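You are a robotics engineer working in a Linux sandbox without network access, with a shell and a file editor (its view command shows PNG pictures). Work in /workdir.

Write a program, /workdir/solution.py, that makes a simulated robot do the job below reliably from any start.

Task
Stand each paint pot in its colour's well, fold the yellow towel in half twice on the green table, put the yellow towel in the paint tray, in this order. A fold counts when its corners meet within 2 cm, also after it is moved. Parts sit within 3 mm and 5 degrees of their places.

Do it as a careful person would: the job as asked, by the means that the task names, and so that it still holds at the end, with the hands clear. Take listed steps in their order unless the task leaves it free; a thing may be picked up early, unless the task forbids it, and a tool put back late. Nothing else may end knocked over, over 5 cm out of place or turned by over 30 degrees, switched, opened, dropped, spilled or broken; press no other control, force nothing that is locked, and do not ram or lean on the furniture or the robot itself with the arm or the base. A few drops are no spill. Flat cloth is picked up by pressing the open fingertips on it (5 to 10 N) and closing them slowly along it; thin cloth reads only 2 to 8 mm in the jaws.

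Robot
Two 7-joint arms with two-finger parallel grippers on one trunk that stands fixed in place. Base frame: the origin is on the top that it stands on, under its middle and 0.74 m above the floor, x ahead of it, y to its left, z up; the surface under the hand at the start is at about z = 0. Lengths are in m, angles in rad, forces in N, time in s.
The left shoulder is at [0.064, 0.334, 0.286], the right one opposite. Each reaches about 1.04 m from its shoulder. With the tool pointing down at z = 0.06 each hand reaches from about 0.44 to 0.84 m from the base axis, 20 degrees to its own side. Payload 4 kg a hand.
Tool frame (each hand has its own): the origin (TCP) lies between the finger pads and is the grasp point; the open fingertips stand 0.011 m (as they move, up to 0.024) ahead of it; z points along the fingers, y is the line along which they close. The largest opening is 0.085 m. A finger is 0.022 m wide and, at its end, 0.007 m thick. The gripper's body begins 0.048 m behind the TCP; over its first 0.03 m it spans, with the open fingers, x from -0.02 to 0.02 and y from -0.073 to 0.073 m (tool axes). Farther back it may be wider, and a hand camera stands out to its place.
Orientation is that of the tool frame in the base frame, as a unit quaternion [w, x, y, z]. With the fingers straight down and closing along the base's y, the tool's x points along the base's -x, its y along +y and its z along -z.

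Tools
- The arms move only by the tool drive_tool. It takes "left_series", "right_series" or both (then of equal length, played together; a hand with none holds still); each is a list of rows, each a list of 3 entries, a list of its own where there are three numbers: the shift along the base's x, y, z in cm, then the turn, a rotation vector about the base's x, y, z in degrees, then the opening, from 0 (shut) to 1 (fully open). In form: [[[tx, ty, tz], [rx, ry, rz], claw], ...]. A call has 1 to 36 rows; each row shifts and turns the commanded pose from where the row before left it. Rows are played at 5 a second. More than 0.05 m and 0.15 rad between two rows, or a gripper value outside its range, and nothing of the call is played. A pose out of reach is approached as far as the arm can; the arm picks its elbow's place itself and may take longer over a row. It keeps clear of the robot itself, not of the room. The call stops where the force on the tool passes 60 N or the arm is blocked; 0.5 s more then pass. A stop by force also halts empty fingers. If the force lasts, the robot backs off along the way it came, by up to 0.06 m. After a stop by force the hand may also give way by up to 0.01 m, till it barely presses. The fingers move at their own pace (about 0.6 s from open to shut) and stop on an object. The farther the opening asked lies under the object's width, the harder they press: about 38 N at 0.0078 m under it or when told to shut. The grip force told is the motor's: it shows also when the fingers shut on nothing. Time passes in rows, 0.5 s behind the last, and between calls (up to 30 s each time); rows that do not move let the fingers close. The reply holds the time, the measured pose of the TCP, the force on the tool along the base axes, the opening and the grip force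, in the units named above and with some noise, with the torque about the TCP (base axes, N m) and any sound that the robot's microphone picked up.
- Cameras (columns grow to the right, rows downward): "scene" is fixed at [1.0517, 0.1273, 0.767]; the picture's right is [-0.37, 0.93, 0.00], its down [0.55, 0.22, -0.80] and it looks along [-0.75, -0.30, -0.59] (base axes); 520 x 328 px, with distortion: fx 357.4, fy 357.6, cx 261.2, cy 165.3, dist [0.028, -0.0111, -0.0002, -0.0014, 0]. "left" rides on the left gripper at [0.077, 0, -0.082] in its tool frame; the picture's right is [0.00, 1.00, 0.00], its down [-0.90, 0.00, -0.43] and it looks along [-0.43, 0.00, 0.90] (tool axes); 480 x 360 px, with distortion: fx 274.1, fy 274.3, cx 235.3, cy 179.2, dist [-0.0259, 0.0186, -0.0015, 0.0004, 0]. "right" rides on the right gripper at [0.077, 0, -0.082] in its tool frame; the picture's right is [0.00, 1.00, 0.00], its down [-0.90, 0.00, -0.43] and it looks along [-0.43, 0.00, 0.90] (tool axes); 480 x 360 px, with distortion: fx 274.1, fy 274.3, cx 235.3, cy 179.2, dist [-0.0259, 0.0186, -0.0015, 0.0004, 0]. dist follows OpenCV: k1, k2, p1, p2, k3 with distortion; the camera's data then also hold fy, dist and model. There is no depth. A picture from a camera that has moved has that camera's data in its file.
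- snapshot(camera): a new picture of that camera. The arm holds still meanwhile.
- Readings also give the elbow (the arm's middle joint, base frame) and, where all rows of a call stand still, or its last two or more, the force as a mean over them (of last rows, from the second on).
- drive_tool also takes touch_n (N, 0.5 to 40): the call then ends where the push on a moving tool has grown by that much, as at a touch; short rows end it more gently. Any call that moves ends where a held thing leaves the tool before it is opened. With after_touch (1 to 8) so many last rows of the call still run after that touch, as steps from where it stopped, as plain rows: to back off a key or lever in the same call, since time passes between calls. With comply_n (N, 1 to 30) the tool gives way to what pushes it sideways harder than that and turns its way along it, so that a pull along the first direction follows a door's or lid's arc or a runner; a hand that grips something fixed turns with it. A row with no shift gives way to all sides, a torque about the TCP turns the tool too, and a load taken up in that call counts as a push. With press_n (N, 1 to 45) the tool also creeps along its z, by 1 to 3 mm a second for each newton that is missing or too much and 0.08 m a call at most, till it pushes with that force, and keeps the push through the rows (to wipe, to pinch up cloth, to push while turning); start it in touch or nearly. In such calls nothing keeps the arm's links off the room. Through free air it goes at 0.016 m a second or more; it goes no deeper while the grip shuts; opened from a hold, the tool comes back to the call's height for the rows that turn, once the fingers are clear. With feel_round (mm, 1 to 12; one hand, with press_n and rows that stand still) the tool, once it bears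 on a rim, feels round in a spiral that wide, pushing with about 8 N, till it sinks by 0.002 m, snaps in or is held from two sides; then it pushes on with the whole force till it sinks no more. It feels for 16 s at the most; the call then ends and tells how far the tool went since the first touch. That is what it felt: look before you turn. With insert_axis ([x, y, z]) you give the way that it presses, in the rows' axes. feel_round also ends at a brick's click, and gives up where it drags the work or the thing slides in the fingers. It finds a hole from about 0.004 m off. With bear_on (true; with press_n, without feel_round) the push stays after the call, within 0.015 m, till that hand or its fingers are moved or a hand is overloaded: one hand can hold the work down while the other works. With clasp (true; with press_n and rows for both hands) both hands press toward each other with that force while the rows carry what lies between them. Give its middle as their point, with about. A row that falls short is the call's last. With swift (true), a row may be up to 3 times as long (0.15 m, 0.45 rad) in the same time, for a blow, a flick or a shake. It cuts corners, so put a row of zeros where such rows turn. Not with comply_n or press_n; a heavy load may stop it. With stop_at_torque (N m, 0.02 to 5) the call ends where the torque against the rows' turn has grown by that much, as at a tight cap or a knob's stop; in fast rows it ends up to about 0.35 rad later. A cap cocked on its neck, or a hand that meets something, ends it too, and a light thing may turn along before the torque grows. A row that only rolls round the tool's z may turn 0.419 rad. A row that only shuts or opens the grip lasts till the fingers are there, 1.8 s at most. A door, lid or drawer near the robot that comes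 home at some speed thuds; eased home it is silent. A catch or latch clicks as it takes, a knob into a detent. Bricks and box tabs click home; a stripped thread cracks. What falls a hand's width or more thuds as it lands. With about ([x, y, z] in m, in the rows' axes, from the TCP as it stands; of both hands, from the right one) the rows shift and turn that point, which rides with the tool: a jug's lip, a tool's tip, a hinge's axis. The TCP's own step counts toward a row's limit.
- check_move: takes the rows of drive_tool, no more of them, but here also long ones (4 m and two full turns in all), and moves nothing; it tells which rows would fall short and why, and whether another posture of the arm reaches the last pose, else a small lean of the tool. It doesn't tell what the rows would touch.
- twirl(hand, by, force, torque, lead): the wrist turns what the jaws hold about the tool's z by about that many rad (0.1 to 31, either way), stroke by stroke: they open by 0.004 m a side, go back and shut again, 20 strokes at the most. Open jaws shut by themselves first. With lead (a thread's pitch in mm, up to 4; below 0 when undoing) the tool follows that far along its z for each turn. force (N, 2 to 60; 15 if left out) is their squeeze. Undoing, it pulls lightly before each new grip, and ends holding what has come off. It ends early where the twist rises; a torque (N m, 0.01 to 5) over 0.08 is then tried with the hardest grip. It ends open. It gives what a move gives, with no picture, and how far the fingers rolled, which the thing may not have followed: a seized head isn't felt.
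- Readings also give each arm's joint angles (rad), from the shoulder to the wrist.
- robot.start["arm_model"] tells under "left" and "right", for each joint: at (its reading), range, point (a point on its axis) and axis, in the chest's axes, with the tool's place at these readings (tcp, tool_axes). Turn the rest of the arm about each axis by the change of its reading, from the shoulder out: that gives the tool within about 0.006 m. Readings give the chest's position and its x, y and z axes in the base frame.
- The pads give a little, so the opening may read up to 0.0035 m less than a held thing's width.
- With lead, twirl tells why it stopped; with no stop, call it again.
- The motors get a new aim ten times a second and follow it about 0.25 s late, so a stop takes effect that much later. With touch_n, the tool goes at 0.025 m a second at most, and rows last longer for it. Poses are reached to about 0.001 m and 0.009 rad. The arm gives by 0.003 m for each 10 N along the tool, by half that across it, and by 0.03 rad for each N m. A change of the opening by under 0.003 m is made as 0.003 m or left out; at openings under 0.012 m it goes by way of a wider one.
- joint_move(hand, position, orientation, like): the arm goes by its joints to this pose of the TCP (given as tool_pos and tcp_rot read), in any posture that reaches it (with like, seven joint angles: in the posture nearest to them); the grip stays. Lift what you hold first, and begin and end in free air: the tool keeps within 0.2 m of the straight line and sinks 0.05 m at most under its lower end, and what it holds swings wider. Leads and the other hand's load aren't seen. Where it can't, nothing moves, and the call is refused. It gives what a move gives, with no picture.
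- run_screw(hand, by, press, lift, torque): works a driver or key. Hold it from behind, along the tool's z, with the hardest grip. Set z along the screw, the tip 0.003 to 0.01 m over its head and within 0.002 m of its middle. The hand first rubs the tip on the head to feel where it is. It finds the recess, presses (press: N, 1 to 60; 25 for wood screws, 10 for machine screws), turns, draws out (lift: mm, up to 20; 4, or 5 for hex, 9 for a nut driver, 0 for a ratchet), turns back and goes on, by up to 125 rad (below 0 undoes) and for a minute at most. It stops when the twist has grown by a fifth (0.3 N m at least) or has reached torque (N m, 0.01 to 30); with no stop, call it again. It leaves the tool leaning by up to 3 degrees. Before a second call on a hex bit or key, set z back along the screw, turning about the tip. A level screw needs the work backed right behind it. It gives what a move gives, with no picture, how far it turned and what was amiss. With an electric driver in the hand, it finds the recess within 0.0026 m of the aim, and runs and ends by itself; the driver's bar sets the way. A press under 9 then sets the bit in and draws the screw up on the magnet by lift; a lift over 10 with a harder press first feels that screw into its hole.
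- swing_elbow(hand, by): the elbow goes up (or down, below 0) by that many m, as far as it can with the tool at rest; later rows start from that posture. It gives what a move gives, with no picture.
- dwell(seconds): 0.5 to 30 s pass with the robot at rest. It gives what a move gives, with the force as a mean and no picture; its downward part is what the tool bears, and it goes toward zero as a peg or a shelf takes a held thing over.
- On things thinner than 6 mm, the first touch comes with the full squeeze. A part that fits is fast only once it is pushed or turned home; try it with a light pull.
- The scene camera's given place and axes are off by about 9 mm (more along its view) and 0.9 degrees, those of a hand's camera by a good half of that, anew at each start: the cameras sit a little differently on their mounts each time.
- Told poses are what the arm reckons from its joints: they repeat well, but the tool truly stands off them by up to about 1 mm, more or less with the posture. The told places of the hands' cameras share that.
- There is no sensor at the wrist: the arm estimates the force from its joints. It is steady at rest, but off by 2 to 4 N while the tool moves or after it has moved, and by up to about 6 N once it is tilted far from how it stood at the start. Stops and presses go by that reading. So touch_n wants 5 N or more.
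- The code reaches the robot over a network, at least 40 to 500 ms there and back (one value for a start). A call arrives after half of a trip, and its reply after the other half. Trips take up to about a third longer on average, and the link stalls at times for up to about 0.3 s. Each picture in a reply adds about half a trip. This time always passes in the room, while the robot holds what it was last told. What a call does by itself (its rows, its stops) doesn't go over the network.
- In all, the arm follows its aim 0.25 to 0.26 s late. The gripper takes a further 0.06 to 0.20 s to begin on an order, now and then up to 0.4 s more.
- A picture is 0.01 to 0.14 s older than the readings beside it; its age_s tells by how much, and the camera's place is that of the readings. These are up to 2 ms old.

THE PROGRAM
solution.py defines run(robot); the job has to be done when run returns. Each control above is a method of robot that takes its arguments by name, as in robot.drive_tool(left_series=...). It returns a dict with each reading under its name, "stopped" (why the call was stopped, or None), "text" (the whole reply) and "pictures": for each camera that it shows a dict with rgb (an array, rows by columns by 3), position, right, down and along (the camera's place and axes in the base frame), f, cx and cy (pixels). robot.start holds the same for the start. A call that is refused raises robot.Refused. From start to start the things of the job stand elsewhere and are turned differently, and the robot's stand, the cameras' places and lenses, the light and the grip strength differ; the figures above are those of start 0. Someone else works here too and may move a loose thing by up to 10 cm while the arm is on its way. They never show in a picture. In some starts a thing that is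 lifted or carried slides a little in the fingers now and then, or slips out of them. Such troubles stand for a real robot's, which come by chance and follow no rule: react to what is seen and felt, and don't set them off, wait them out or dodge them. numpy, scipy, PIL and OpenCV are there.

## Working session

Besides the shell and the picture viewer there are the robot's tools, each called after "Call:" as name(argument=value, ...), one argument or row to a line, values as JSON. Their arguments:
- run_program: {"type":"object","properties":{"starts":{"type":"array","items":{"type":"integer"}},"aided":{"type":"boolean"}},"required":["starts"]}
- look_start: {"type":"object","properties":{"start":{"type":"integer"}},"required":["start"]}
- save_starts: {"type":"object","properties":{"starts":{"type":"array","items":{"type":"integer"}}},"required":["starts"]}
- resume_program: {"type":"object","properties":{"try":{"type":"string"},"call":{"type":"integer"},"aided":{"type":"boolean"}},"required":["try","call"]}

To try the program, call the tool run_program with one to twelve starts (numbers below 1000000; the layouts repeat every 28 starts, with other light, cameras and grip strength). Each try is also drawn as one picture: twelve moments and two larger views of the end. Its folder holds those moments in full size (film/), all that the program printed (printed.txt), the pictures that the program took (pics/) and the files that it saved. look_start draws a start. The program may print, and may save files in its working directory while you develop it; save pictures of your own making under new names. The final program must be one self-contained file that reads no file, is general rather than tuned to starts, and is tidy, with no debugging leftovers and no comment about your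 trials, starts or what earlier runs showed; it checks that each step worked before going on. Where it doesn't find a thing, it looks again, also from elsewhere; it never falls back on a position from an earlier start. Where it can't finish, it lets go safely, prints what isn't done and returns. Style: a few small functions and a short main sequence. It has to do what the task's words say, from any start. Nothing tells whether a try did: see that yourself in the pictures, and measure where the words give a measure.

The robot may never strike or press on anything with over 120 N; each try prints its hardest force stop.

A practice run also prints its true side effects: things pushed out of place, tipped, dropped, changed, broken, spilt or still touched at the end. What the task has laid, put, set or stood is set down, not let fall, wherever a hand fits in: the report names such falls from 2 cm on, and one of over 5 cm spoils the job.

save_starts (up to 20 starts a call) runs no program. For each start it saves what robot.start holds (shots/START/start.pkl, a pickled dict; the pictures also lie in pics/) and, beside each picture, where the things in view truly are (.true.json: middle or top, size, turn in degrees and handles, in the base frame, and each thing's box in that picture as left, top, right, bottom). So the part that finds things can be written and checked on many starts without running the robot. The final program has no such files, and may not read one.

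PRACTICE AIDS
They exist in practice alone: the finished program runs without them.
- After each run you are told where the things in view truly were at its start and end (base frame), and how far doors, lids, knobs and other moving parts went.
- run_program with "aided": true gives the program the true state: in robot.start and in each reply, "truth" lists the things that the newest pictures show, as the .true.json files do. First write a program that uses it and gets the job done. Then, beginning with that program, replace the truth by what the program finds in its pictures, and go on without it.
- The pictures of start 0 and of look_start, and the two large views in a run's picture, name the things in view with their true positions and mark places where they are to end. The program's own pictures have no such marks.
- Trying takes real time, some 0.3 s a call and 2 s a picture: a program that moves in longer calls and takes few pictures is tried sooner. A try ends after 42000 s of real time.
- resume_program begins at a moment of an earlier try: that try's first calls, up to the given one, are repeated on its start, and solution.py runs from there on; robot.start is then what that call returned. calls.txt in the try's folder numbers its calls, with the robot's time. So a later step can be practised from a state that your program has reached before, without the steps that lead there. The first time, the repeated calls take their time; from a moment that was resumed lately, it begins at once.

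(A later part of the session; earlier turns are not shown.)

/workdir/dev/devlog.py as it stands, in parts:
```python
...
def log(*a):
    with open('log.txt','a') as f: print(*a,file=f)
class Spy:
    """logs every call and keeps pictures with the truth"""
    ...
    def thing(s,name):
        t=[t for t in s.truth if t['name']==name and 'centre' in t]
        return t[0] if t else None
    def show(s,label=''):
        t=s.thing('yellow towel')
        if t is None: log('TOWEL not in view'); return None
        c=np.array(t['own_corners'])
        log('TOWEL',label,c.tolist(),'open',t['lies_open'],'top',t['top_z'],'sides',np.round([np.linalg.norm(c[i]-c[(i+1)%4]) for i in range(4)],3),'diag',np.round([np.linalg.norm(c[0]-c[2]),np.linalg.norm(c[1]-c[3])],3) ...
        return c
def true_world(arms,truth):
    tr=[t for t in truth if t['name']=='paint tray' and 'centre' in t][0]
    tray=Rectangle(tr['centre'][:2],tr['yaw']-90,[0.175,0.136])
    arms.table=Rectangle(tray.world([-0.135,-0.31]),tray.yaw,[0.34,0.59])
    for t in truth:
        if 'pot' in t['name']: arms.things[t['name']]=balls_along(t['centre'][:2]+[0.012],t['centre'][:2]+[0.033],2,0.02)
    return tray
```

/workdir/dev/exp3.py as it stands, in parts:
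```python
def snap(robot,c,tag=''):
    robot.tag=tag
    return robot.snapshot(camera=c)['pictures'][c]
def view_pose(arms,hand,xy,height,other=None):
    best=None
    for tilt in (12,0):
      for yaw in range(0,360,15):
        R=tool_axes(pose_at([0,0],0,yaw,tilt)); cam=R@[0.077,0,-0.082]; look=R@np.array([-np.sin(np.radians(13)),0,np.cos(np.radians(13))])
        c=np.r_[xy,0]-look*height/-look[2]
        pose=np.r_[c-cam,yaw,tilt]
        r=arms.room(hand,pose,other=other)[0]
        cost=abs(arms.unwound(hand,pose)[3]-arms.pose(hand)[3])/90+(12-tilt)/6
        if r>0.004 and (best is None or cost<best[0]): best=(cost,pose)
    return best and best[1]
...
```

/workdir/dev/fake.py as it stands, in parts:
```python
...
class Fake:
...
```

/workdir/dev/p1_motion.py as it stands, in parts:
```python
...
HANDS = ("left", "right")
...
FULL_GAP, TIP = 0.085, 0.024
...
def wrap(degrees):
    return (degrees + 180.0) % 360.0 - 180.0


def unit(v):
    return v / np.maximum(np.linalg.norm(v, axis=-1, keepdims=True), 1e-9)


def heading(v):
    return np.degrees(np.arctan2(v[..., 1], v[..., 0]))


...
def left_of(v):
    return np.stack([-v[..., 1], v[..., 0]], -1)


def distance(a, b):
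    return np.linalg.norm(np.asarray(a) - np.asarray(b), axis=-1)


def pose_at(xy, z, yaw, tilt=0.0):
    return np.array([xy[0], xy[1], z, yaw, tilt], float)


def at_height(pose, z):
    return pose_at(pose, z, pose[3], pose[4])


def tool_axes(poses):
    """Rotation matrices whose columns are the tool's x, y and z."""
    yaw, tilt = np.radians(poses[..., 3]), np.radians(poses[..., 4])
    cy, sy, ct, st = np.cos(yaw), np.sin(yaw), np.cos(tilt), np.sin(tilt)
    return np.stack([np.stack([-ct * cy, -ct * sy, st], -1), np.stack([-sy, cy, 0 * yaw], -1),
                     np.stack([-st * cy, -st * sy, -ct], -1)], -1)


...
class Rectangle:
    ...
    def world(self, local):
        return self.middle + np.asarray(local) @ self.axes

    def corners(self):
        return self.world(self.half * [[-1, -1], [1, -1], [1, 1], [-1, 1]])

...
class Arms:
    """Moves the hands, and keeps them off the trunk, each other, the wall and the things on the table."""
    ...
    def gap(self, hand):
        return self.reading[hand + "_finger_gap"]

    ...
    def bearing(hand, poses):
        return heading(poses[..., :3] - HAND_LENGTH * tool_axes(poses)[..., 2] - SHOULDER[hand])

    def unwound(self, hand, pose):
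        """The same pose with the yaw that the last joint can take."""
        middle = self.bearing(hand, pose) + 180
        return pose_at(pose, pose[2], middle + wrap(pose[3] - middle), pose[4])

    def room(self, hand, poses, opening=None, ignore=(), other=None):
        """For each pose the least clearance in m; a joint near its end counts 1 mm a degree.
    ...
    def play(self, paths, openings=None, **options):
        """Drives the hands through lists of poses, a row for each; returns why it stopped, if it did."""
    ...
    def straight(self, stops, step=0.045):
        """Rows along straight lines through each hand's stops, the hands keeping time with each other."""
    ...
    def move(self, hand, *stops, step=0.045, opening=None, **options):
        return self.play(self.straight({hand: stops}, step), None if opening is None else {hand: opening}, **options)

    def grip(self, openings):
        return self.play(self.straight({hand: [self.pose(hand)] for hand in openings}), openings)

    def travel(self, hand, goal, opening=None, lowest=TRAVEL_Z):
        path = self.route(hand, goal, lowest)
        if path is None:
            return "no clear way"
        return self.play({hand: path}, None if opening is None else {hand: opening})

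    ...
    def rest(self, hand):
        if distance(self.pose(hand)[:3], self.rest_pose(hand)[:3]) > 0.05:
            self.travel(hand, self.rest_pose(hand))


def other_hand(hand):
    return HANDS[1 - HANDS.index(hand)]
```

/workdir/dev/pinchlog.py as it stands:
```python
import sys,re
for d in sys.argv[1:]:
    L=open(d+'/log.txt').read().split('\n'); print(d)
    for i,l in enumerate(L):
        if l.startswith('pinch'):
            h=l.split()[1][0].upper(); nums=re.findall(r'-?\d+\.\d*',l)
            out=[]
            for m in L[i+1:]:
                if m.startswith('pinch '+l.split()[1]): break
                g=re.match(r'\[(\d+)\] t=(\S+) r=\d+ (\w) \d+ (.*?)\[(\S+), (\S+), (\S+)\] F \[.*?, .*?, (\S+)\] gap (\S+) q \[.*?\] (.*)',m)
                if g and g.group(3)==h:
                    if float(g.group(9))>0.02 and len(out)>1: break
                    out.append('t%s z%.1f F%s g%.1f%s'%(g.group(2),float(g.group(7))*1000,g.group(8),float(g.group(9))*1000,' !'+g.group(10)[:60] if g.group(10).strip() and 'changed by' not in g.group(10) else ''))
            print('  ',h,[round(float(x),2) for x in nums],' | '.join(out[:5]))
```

```bash
cd /workdir
python3 - <<'EOF'
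s=open('dev/exp3.py').read()
head=s[:s.index('def view_pose')]
open('dev/exp4.py','w').write(head+'''
def view_pose(arms,hand,xy,height,yaws=range(0,360,15)):
    best=None
    for tilt in (12,0):
      for yaw in yaws:
        R=tool_axes(pose_at([0,0],0,yaw,tilt)); cam=R@[0.077,0,-0.082]; look=R@np.array([-np.sin(np.radians(13)),0,np.cos(np.radians(13))])
        c=np.r_[xy,0]-look*height/-look[2]
        pose=np.r_[c-cam,yaw,tilt]
        r=arms.room(hand,pose)[0]
        cost=abs(arms.unwound(hand,pose)[3]-arms.pose(hand)[3])/90+(12-tilt)/6
        if r>0.004 and (best is None or cost<best[0]): best=(cost,pose)
    return best and best[1]
def look(robot,arms,hand,xy,height,tag,yaws=(0,180,20,-20,160,200)):
    p=view_pose(arms,hand,xy,height,yaws)
    if p is None:
        arms.rest(other_hand(hand)); p=view_pose(arms,hand,xy,height,yaws)
    if p is None: p=view_pose(arms,hand,xy,height)
    log('look',arms.travel(hand,p,opening=1.0)); snap(robot,hand,tag); return robot.show(tag)
def tip_pose(xy,z,y,t):
    tip=tool_axes(pose_at([0,0],0,y,t))[:,2]*TIP
    return np.r_[np.r_[xy,z+0.011*abs(np.sin(np.radians(t)))]-tip,y,t]
def grasp_pose(arms,hand,xy,yaw,free=0,other=None,tilts=(0,-10,10,-17,-24,-31,-38)):
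    best=None
    for dy in np.arange(-free,free+1,10):
        for y in (yaw+dy,yaw+dy+180):
            for t in tilts:
                pose=tip_pose(xy,0.001,y,t)
                ps=[pose,at_height(pose,0.07),at_height(pose,0.125)]
                r=arms.room(hand,np.array(ps),0.4,other=other,ignore=list(arms.things)).min()
                cost=abs(t)+abs(dy)*0.4+abs(wrap(y-arms.bearing(hand,pose)-180))*0.03
                if r>0.003 and (best is None or cost<best[0]): best=(cost,pose)
    return None if best is None else best[1]
def pinch(arms,hand,pose,opening=0.4,press=7,above=0.012):
    log('pinch',hand,pose,arms.travel(hand,at_height(pose,pose[2]+above),opening=opening,lowest=0.12))
    arms.move(hand,at_height(pose,pose[2]-0.016),step=0.01,touch_n=6)
    arms.play({hand:np.array([arms.pose(hand)]*6)},{hand:np.r_[np.linspace(opening,0,5),0]},press_n=press)
    return arms.gap(hand)
def both(arms,stops,step=0.04,**kw):
    paths=arms.straight(stops,step)
    log('room',[round(arms.room(h,paths[h],other=paths.get(other_hand(h))).min(),3) for h in paths])
    return arms.play(paths,**kw)
def spread(robot,arms,y_mid,yaws,near=0.18,far=0.43):
    P={h:arms.pose(h) for h in HANDS}; S={'left':1,'right':-1}
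    both(arms,{h:[at_height(P[h],0.1),pose_at(P[h][:2]*0.5+0.5*np.array([0.25,y_mid+S[h]*0.15]),0.22,P[h][3],P[h][4]/2),pose_at([near+0.02,y_mid+S[h]*0.15],0.33,yaws[h])] for h in HANDS})
    log('stretch',both(arms,{h:[pose_at([near+0.02,y_mid+S[h]*0.19],0.33,yaws[h])] for h in HANDS},0.01,touch_n=5))
    snap(robot,'scene','hang'); robot.show('hang')
    ys={h:arms.pose(h)[1]-S[h]*0.002 for h in HANDS}; log('width',ys['left']-ys['right'])
    both(arms,{h:[pose_at([near,ys[h]],0.30,yaws[h]),pose_at([near+0.03,ys[h]],0.24,yaws[h]),pose_at([near+0.14,ys[h]],0.12,yaws[h]),pose_at([far-0.03,ys[h]],0.055,yaws[h]),pose_at([far,ys[h]],0.038,yaws[h])] for h in HANDS})
    snap(robot,'scene','laid held'); robot.show('laid held')
    arms.grip({h:0.35 for h in HANDS})
    both(arms,{h:[at_height(arms.pose(h),0.14)] for h in HANDS})
def nearest(y,cands): return min([c+k*360 for c in cands for k in(-1,0,1,2)],key=lambda a:abs(a-y))
def run(robot):
    robot=Spy(robot); arms=Arms(robot); tray=true_world(arms,robot.truth); arms.things={}
    V=(START-15)//28; y_mid=-0.25
    arms.rest('right')
    for h,k in (('left',2),('right',3)):
        snap(robot,'scene'); c=robot.show(); cen=np.array(robot.thing('yellow towel')['centre'])
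        u=unit((cen-c[k])[:2]); pose=grasp_pose(arms,h,c[k][:2]+0.033*u,heading(u),free=60)
        if pose is None: log('no grasp'); return
        log('gap',pinch(arms,h,pose))
        if h=='left':
            p=arms.pose(h); arms.move(h,at_height(p,0.05),pose_at([0.39,-0.09],0.06,p[3]))
    for rnd in range(3):
        spread(robot,arms,y_mid,{h:nearest(arms.pose(h)[3],[90,270]) if V%2==0 else nearest(arms.pose(h)[3],[135,315] if h=='left' else [45,225]) for h in HANDS})
        arms.rest('left'); c=look(robot,arms,'right',[0.32,y_mid],0.44,'laid%d'%rnd)
        if robot.thing('yellow towel')['lies_open']>0.95 or rnd==2: break
        near=sorted(np.argsort(c[:,0])[:2],key=lambda k:-c[k][1]); cen=np.array(robot.thing('yellow towel')['centre'])
        for h,k in zip(HANDS,near):
            u=unit(np.sign((cen-c[k])[:2])); pose=grasp_pose(arms,h,c[k][:2]+0.035*u,heading(u),free=60,other=False)
            if h=='left': arms.rest('right')
            if pose is None: log('no grasp'); return
            log('gap',pinch(arms,h,pose))
    if robot.thing('yellow towel')['lies_open']<0.85: return
    # fold 1
    mode=['perp','par','diag','scoop'][V%4]; log('fold1',mode)
    near=sorted(np.argsort(c[:,0])[:2],key=lambda k:-c[k][1]); far=sorted(np.argsort(c[:,0])[2:],key=lambda k:-c[k][1])
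    G={}; arms.rest('right')
    for i,h in enumerate(HANDS):
        ea=unit((c[far[i]]-c[near[i]])[:2]); eb=unit((c[near[1-i]]-c[near[i]])[:2])
        a,b,yaw={'perp':(0.027,0.02,heading(eb)),'par':(0.018,0.028,heading(ea)),'diag':(0.023,0.023,heading(ea+eb)),'scoop':(0.008,0.025,heading(eb))}[mode]
        pose=grasp_pose(arms,h,c[near[i]][:2]+a*ea+b*eb,yaw,other=False)
        if pose is None: log('no grasp'); return
        log('gap',pinch(arms,h,pose,opening=0.55 if mode=='scoop' else 0.4)); snap(robot,h,'pinched')
        eb2=unit((c[far[1-i]]-c[far[i]])[:2])
        G[h]=(c[near[i]][:2]+a*ea+b*eb,c[far[i]][:2]-(a-0.005)*ea+b*eb2,arms.pose(h))
    both(arms,{h:[tip_pose(s+(e-s)*f,z,p[3],p[4]*w) for f,z,w in ((0.04,0.03,1),(0.25,0.08,0.8),(0.5,0.095,0.4),(0.8,0.055,0),(1,0.014,0))] for h,(s,e,p) in G.items()},0.03)
    snap(robot,'left','fold held'); snap(robot,'right','fold held'); robot.show('fold held')
    arms.grip({h:0.3 for h in HANDS})
    both(arms,{h:[at_height(arms.pose(h),0.14)] for h in HANDS})
    arms.rest('left'); c=look(robot,arms,'right',[0.38,y_mid],0.36,'fold1')
    log('FOLD1',mode,[(c[near[i]]-c[far[i]]).round(3).tolist() for i in (0,1)])
    # fold 2: right end over to the left end
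    mode=['mid','scoop','wide'][V%3]; log('fold2',mode)
    R=(c[near[1]]+c[far[1]])[:2]/2; L=(c[near[0]]+c[far[0]])[:2]/2; ea=unit(L-R); eb=left_of(ea)
    a,b,op={'mid':(0.028,0.06,0.4),'scoop':(0.012,0.06,0.65),'wide':(0.036,0.06,0.65)}[mode]
    s,e=R+a*ea+b*eb,L-(a-0.005)*ea+b*eb
    pose=grasp_pose(arms,'right',s,heading(eb))
    log('gap',pinch(arms,'right',pose,opening=op,above=0.02)); snap(robot,'right','pinched'); p=arms.pose('right')
    both(arms,{'right':[tip_pose(s+(e-s)*f,z,p[3],p[4]*w) for f,z,w in ((0.04,0.035,1),(0.25,0.11,0.8),(0.5,0.13,0.4),(0.8,0.075,0),(1,0.02,0))]},0.03)
    snap(robot,'right','fold held'); snap(robot,'scene','fold held'); robot.show('fold held')
    arms.grip({'right':0.4}); arms.move('right',at_height(arms.pose('right'),0.14))
    c=look(robot,arms,'right',[0.39,y_mid+0.1],0.3,'fold2')
    log('FOLD2',mode,(c-c.mean(0)).round(3).tolist(),'max',distance(c[:,None],c[None]).max())
    # carry
    mode=['open','centre','closed','corner'][(V//3)%4]; log('carry',mode)
    K=c[:,:2].mean(0); T=tray.world([0,0.025])
    a,b,op,yaw={'open':(0.032,0.065,0.6,heading(eb)),'centre':(0.095,0.07,0.75,heading(ea)),'closed':(0.175,0.07,0.75,heading(eb)),'corner':(0.03,0.03,0.5,heading(eb-ea))}[mode]
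    s=K-a*ea+b*eb; pose=grasp_pose(arms,'right',s,yaw)
    log('gap',pinch(arms,'right',pose,opening=op,above=0.035,press=9)); snap(robot,'right','pinched'); p=arms.pose('right')
    if mode=='centre':
        yaw=p[3]+(90 if arms.room('right',pose_at(T,0.1,p[3]+90))[0]>0 else -90)
        both(arms,{'right':[at_height(p,0.19),pose_at(T,0.19,yaw)]},0.03); snap(robot,'scene','carry'); robot.show('carry')
        arms.move('right',pose_at(T,0.055,yaw),step=0.025)
    else:
        turn=90 if mode=='closed' else -90
        q=np.r_[s+(K-0.1*ea+0.07*eb-s)*1.0]
        both(arms,{'right':[pose_at(q,0.17,p[3]),pose_at(q,0.3,p[3]),pose_at(T-[0.1,0],0.3,p[3]+turn)]},0.03); snap(robot,'scene','carry'); robot.show('carry')
        both(arms,{'right':[pose_at(T-[0.1,0],0.22,p[3]+turn),pose_at(T-[0.03,0],0.13,p[3]+turn),pose_at(T+[0.07,0],0.055,p[3]+turn)]},0.03)
    arms.grip({'right':0.55}); arms.move('right',at_height(arms.pose('right'),0.16))
    c=look(robot,arms,'right',T,0.33,'tray',range(0,360,15))
    log('CARRY',mode,(c-c.mean(0)).round(3).tolist(),'max',distance(c[:,None],c[None]).max())
''')
EOF
cat dev/p1_motion.py dev/devlog.py dev/exp4.py > solution.py
python3 - <<'EOF'
import sys,os,importlib.util,numpy as np
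sys.path.insert(0,'/workdir/dev'); import fake
for n in (15,43,71,99,127,211,295):
    d=f'/tmp/fake_start{n}'; os.system(f'rm -rf {d}; mkdir -p {d}'); os.chdir(d)
    spec=importlib.util.spec_from_file_location('sol','/workdir/solution.py');mod=importlib.util.module_from_spec(spec);spec.loader.exec_module(mod)
    f=fake.Fake(15,mod); t=[t for t in f.truth if 'towel' in t['name']][0]
    t['own_corners']=[[0.17,-0.45,0],[0.17,-0.05,0],[0.47,-0.05,0],[0.47,-0.45,0]]; t['lies_open']=0.9; t['centre']=[0.32,-0.25,0]
    mod.run(f); print(n,f.r['clock'],[l for l in open('log.txt').read().split('\n') if ('room' in l and '-' in l) or 'no ' in l])
EOF
```

```text
15 175.59999999999977 []
43 168.99999999999986 []
71 176.59999999999977 []
99 167.7999999999998 []
127 175.5999999999998 []
211 169.79999999999984 []
295 177.9999999999998 []
```

```bash
cd /workdir && ls dev runs && wc -l dev/*.py solution.py
```

```text
dev:
base0.py
base1.py
devlog.py
exp1.py
exp2.py
exp3.py
exp4.py
fake.py
p1_motion.py
pinchlog.py
viz.py

runs:
003_start12
004_start0
005_start15
005_start19
005_start24
005_start3
006_start1
006_start15
006_start17
006_start21
006_start23
006_start24
006_start3
006_start9
   35 dev/base0.py
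   85 dev/base1.py
   44 dev/devlog.py
   30 dev/exp1.py
   26 dev/exp2.py
   88 dev/exp3.py
  126 dev/exp4.py
   30 dev/fake.py
  310 dev/p1_motion.py
   14 dev/pinchlog.py
   45 dev/viz.py
  480 solution.py
 1313 total
```

```bash
cd /workdir && cat dev/p1_motion.py
```

```text
"""Stand the paint pots in their wells, fold the towel twice and lay it in the tray."""
import cv2
import numpy as np
from scipy import ndimage
from scipy.optimize import least_squares, linear_sum_assignment
from scipy.spatial.transform import Rotation

# A pose is [x, y, z, yaw, tilt] in m and degrees. At yaw 0 the fingers close along the base's y
# and the camera is on the -x side; tilt leans the hand about the closing line (below 0: camera up).

HANDS = ("left", "right")
SHOULDER = {"left": np.array([0.06, 0.33, 0.286]), "right": np.array([0.06, -0.33, 0.286])}
UPPER_ARM, FOREARM, HAND_LENGTH = 0.4208, 0.3143, 0.3095
FULL_GAP, TIP = 0.085, 0.024
TRAVEL_Z = 0.16


class GiveUp(Exception):
    """A step cannot be finished."""


# ---------------------------------------------------------------- small geometry

def wrap(degrees):
    return (degrees + 180.0) % 360.0 - 180.0


def unit(v):
    return v / np.maximum(np.linalg.norm(v, axis=-1, keepdims=True), 1e-9)


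def heading(v):
    return np.degrees(np.arctan2(v[..., 1], v[..., 0]))


def direction(degrees):
    return np.stack([np.cos(np.radians(degrees)), np.sin(np.radians(degrees))], -1)


def left_of(v):
    return np.stack([-v[..., 1], v[..., 0]], -1)


def distance(a, b):
    return np.linalg.norm(np.asarray(a) - np.asarray(b), axis=-1)


def pose_at(xy, z, yaw, tilt=0.0):
    return np.array([xy[0], xy[1], z, yaw, tilt], float)


def at_height(pose, z):
    return pose_at(pose, z, pose[3], pose[4])


def tool_axes(poses):
    """Rotation matrices whose columns are the tool's x, y and z."""
    yaw, tilt = np.radians(poses[..., 3]), np.radians(poses[..., 4])
    cy, sy, ct, st = np.cos(yaw), np.sin(yaw), np.cos(tilt), np.sin(tilt)
    return np.stack([np.stack([-ct * cy, -ct * sy, st], -1), np.stack([-sy, cy, 0 * yaw], -1),
                     np.stack([-st * cy, -st * sy, -ct], -1)], -1)


# ---------------------------------------------------------------- the arms' reach and room

def balls_along(a, b, count, radius):
    """Balls [x, y, z, r] on the line from a to b."""
    a, b = np.asarray(a, float)[..., None, :], np.asarray(b, float)[..., None, :]
    centres = a + (b - a) * np.linspace(0, 1, count)[:, None]
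    return np.concatenate([centres, np.full(centres.shape[:-1] + (1,), radius)], -1)


TRUNK = np.vstack([balls_along([-0.008, 0, 0.1], [-0.17, 0, 0.9], 22, 0.028),
                   balls_along([-0.09, 0, 0.082], [0.04, 0, 0.082], 6, 0.034), [[0, 0, 0.02, 0.052]]]
                  + [balls_along(s * [1, 1, 0], s - [0, 0, 0.1], 6, 0.05) for s in SHOULDER.values()]
                  + [balls_along(s - [0, 0, 0.05], s, 2, 0.062) for s in SHOULDER.values()])


def hand_balls(opening):
    """The hand in its tool frame: six balls for the fingers, then body, cameras and wrist."""
    half = opening * FULL_GAP / 2
    sides = [[0, half + 0.003, 0.013, 0.011], [0, half + 0.009, -0.01, 0.013], [0, half + 0.014, -0.036, 0.018],
             [0, 0.045, -0.07, 0.028], [0.06, 0.025, -0.17, 0.03]]
    middle = [[0.085, 0, -0.092, 0.028], [0, 0, -0.09, 0.04], [0, 0, -0.14, 0.047], [0, 0, -0.19, 0.047],
              [0, 0, -0.25, 0.05], [0, 0, -HAND_LENGTH, 0.06]]
    return np.array([[x, s * y, z, r] for x, y, z, r in sides for s in (1, -1)] + middle)


def posture(hand, poses):
    """Elbow, wrist and the least angle (degrees) that a joint has to spare, with the elbow up."""
    axes = tool_axes(poses)
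    wrist = poses[..., :3] - HAND_LENGTH * axes[..., 2]
    reach = wrist - SHOULDER[hand]
    span = np.linalg.norm(reach, axis=-1)
    outward = unit(reach * [1, 1, 0])
    lift = np.arcsin(reach[..., 2] / span) + np.arccos(
        np.clip((UPPER_ARM ** 2 + span ** 2 - FOREARM ** 2) / (2 * UPPER_ARM * span), -1, 1))
    elbow = SHOULDER[hand] + UPPER_ARM * (np.cos(lift)[..., None] * outward + np.sin(lift)[..., None] * [0, 0, 1])
    forearm = unit(wrist - elbow)
    hinge = unit(np.cross(forearm, axes[..., 2]))

    def angle(a, b):
        return np.degrees(np.arccos(np.clip(np.sum(a * b, -1), -1, 1)))

    elbow_bend, wrist_bend = angle(unit(elbow - SHOULDER[hand]), forearm), angle(forearm, axes[..., 2])
    spare = [143 - elbow_bend, elbow_bend - 20, 114 - wrist_bend, wrist_bend - 12,
             166 - angle(hinge, -axes[..., 1]), 120 - angle(hinge, np.cross([0, 0, 1], outward)),
             165 - np.abs(heading(outward))]
    return elbow, wrist, np.min(spare, 0)


def arm_balls(hand, poses, opening, elbow=None):
    """Balls that cover the hand (first 16), the forearm (5) and the upper arm (5)."""
    planned_elbow, wrist, _ = posture(hand, poses)
    elbow = planned_elbow if elbow is None else elbow
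    local = hand_balls(opening)
    centres = poses[..., None, :3] + np.einsum("...ij,kj->...ki", tool_axes(poses), local[:, :3])
    radii = np.broadcast_to(local[:, 3:], centres.shape[:-1] + (1,))
    return np.concatenate([np.concatenate([centres, radii], -1),
                           balls_along(wrist + 0.2 * (elbow - wrist), elbow, 5, 0.055),
                           balls_along(elbow + 0.15 * (SHOULDER[hand] - elbow),
                                       elbow + 0.85 * (SHOULDER[hand] - elbow), 5, 0.055)], -2)


def ball_gap(a, b):
    """The least gap between two sets of balls."""
    gaps = distance(a[..., :, None, :3], b[..., None, :, :3]) - a[..., :, None, 3] - b[..., None, :, 3]
    return gaps.min((-1, -2), initial=1.0)


class Rectangle:
    """A level rectangle: its middle, the heading of its own x and its half sizes."""

    def __init__(self, middle, yaw, half):
        self.middle, self.yaw, self.half = np.array(middle, float), float(yaw), np.array(half, float)
        self.axes = np.array([direction(self.yaw), direction(self.yaw + 90.0)])

    def local(self, xy):
        return (np.asarray(xy)[..., :2] - self.middle) @ self.axes.T

    def world(self, local):
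        return self.middle + np.asarray(local) @ self.axes

    def corners(self):
        return self.world(self.half * [[-1, -1], [1, -1], [1, 1], [-1, 1]])

    def depth(self, xy):
        """How far inside the points lie; below 0 outside."""
        return (self.half - np.abs(self.local(xy))).min(-1)


class Arms:
    """Moves the hands, and keeps them off the trunk, each other, the wall and the things on the table."""

    def __init__(self, robot):
        self.robot = robot
        self.reading = dict(robot.start)
        self.opening = {hand: min(1.0, self.gap(hand) / FULL_GAP) for hand in HANDS}
        self.aim = {hand: self.measured(hand) for hand in HANDS}
        self.table = None
        self.things = {}
        self.random = np.random.default_rng(0)

    def gap(self, hand):
        return self.reading[hand + "_finger_gap"]

    def measured(self, hand):
        w, x, y, z = self.reading[hand + "_tcp_rot"]
        return np.array(self.reading[hand + "_tool_pos"]), Rotation.from_quat([x, y, z, w]).as_matrix()

    def pose(self, hand):
        """The commanded pose; its yaw is counted so that it follows the last joint without a jump."""
        position, axes = self.aim[hand]
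        yaw, tilt, _ = Rotation.from_matrix(axes * [-1, 1, -1]).as_euler("ZYX", degrees=True)
        pose = np.r_[position, yaw, tilt]
        roll = np.degrees(self.reading[hand + "_joint angles"][6]) * (1 if hand == "right" else -1)
        pose[3] += 360 * np.round((self.bearing(hand, pose) + 180 + roll - yaw) / 360)
        return pose

    @staticmethod
    def bearing(hand, poses):
        return heading(poses[..., :3] - HAND_LENGTH * tool_axes(poses)[..., 2] - SHOULDER[hand])

    def unwound(self, hand, pose):
        """The same pose with the yaw that the last joint can take."""
        middle = self.bearing(hand, pose) + 180
        return pose_at(pose, pose[2], middle + wrap(pose[3] - middle), pose[4])

    def room(self, hand, poses, opening=None, ignore=(), other=None):
        """For each pose the least clearance in m; a joint near its end counts 1 mm a degree.

        other gives the other hand's poses; by default it stays where it is, with False it is left out."""
        poses = np.atleast_2d(poses)
        balls = arm_balls(hand, poses, self.opening[hand] if opening is None else opening)
        gaps = [posture(hand, poses)[2] / 1000, ball_gap(balls[:, :21], TRUNK) - 0.005,
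                ball_gap(balls[:, :14], balls[:, 21:]), (balls[:, 6:, 2] - balls[:, 6:, 3]).min(1) - 0.012]
        partner = other_hand(hand)
        if other is None:
            elbow = np.array(self.reading[partner + "_elbow"])
            gaps.append(ball_gap(balls, arm_balls(partner, self.pose(partner), self.opening[partner], elbow)) - 0.02)
        elif other is not False:
            gaps.append(ball_gap(balls, arm_balls(partner, np.atleast_2d(other), self.opening[partner])) - 0.01)
        things = [b for name, b in self.things.items() if name not in ignore]
        if things:
            gaps.append(ball_gap(balls[:, :16], np.vstack(things)))
        if self.table is not None:
            sill = np.where(balls[..., 2] - balls[..., 3] < 0.14, 0.045, 0.005)
            local = self.table.local(balls)
            gaps.append((local[..., 0] + self.table.half[0] - balls[..., 3] - sill).min(1))
            gaps.append((self.table.half[1] + 0.25 - np.abs(local[..., 1])).min(1))
        return np.min(gaps, 0)

    def line(self, start, goal, count):
        return start + (goal - start) * np.linspace(0, 1, count + 1)[1:, None]

    def arc(self, hand, start, goal):
        """Poses from start to goal that swing about the arm's own foot."""
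        ends = np.array([start, goal])
        offset = ends[:, :2] - SHOULDER[hand][:2]
        ends[:, 0], ends[:, 1] = np.linalg.norm(offset, axis=1), heading(offset)
        change = np.abs(ends[1] - ends[0])
        length = np.linalg.norm([change[0], change[2], np.radians(change[1]) * ends[:, 0].max()])
        poses = self.line(ends[0], ends[1], int(max(length / 0.048, np.hypot(*change[3:]) / 8.3)) + 1)
        poses[:, :2] = SHOULDER[hand][:2] + poses[:, :1] * direction(poses[:, 1])
        return poses

    def route(self, hand, goal, lowest=TRAVEL_Z):
        """A clear way to goal: up, round about at a safe height, and down."""
        start, goal = self.pose(hand), self.unwound(hand, goal)
        first, last = at_height(start, max(start[2], lowest)), at_height(goal, max(goal[2], lowest))
        rise = self.line(start, first, int(np.ceil((first[2] - start[2]) / 0.048)))
        fall = self.line(last, goal, int(np.ceil((last[2] - goal[2]) / 0.048)))
        allowed = min(0.0, self.room(hand, np.array([start, first, last])).min() - 0.003)
        found = []
        for attempt in range(400):
            vias = [self.via(hand, first, last, lowest) for _ in range((attempt > 0) + (attempt > 60))]
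            stops = [first] + vias + [last]
            path = np.vstack([self.arc(hand, a, b) for a, b in zip(stops, stops[1:])])
            if self.room(hand, path).min() >= allowed:
                found.append(path)
                if attempt == 0 or len(found) == 6:
                    break
        return np.vstack([rise, min(found, key=len), fall]) if found else None

    def via(self, hand, start, goal, lowest):
        pose = start + (goal - start) * self.random.uniform(0.05, 0.95)
        swing = heading(pose[:2] - SHOULDER[hand][:2]) + self.random.normal(0, 20)
        xy = SHOULDER[hand][:2] + self.random.uniform(0.15, 0.55) * direction(swing)
        return self.unwound(hand, pose_at(xy, self.random.uniform(lowest, 0.4), pose[3] + self.random.normal(0, 30),
                                          pose[4] * self.random.uniform()))

    def play(self, paths, openings=None, **options):
        """Drives the hands through lists of poses, a row for each; returns why it stopped, if it did."""
        count = max(len(path) for path in paths.values())
        series, ends = {}, {}
        for hand, path in paths.items():
            path = np.vstack([path] + [path[-1:]] * (count - len(path)))
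            grips = np.broadcast_to((openings or {}).get(hand, self.opening[hand]), count)
            positions = np.vstack([self.aim[hand][0], path[:, :3]])
            turns = Rotation.from_matrix(np.vstack([self.aim[hand][1][None], tool_axes(path)]))
            series[hand] = [[shift.tolist(), turn.tolist(), float(grip)] for shift, turn, grip in zip(
                100 * np.diff(positions, axis=0), (turns[1:] * turns[:-1].inv()).as_rotvec(degrees=True), grips)]
            ends[hand] = path[-1, :3], tool_axes(path[-1])
        for row in range(0, count, 36):
            reply = self.robot.drive_tool(**{h + "_series": s[row:row + 36] for h, s in series.items()}, **options)
            self.reading.update(reply)
            self.opening.update({hand: rows[row:row + 36][-1][2] for hand, rows in series.items()})
            stopped = reply["stopped"] or next((key for key in reply if "out of reach" in key), None)
            if stopped:
                break
        for hand in paths:
            arrived = distance(ends[hand][0], self.measured(hand)[0]) < 0.004
            self.aim[hand] = ends[hand] if arrived and not stopped and "press_n" not in options else self.measured(hand)
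        return stopped

    def straight(self, stops, step=0.045):
        """Rows along straight lines through each hand's stops, the hands keeping time with each other."""
        chains = {h: np.array([self.pose(h)] + [self.unwound(h, p) for p in poses]) for h, poses in stops.items()}
        changes = np.abs([np.diff(chain, axis=0) for chain in chains.values()])
        counts = np.maximum(np.linalg.norm(changes[..., :3], axis=-1) / step,
                            np.linalg.norm(changes[..., 3:], axis=-1) / 8.0).max(0).astype(int) + 1
        return {hand: np.vstack([self.line(a, b, n) for a, b, n in zip(chain, chain[1:], counts)])
                for hand, chain in chains.items()}

    def move(self, hand, *stops, step=0.045, opening=None, **options):
        return self.play(self.straight({hand: stops}, step), None if opening is None else {hand: opening}, **options)

    def grip(self, openings):
        return self.play(self.straight({hand: [self.pose(hand)] for hand in openings}), openings)

    def travel(self, hand, goal, opening=None, lowest=TRAVEL_Z):
        path = self.route(hand, goal, lowest)
        if path is None:
            return "no clear way"
        return self.play({hand: path}, None if opening is None else {hand: opening})

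    def rest_pose(self, hand):
        """Out of the other arm's way, to its own side."""
        side = 1 if hand == "left" else -1
        poses = np.array([pose_at(SHOULDER[hand][:2] + reach * direction(side * swing), 0.28, side * swing + 180)
                          for swing in (65, 50, 35, 20, 5) for reach in (0.33, 0.27)])
        return poses[np.argmax(self.room(hand, poses, other=False) > 0.004)]

    def rest(self, hand):
        if distance(self.pose(hand)[:3], self.rest_pose(hand)[:3]) > 0.05:
            self.travel(hand, self.rest_pose(hand))


def other_hand(hand):
    return HANDS[1 - HANDS.index(hand)]
```

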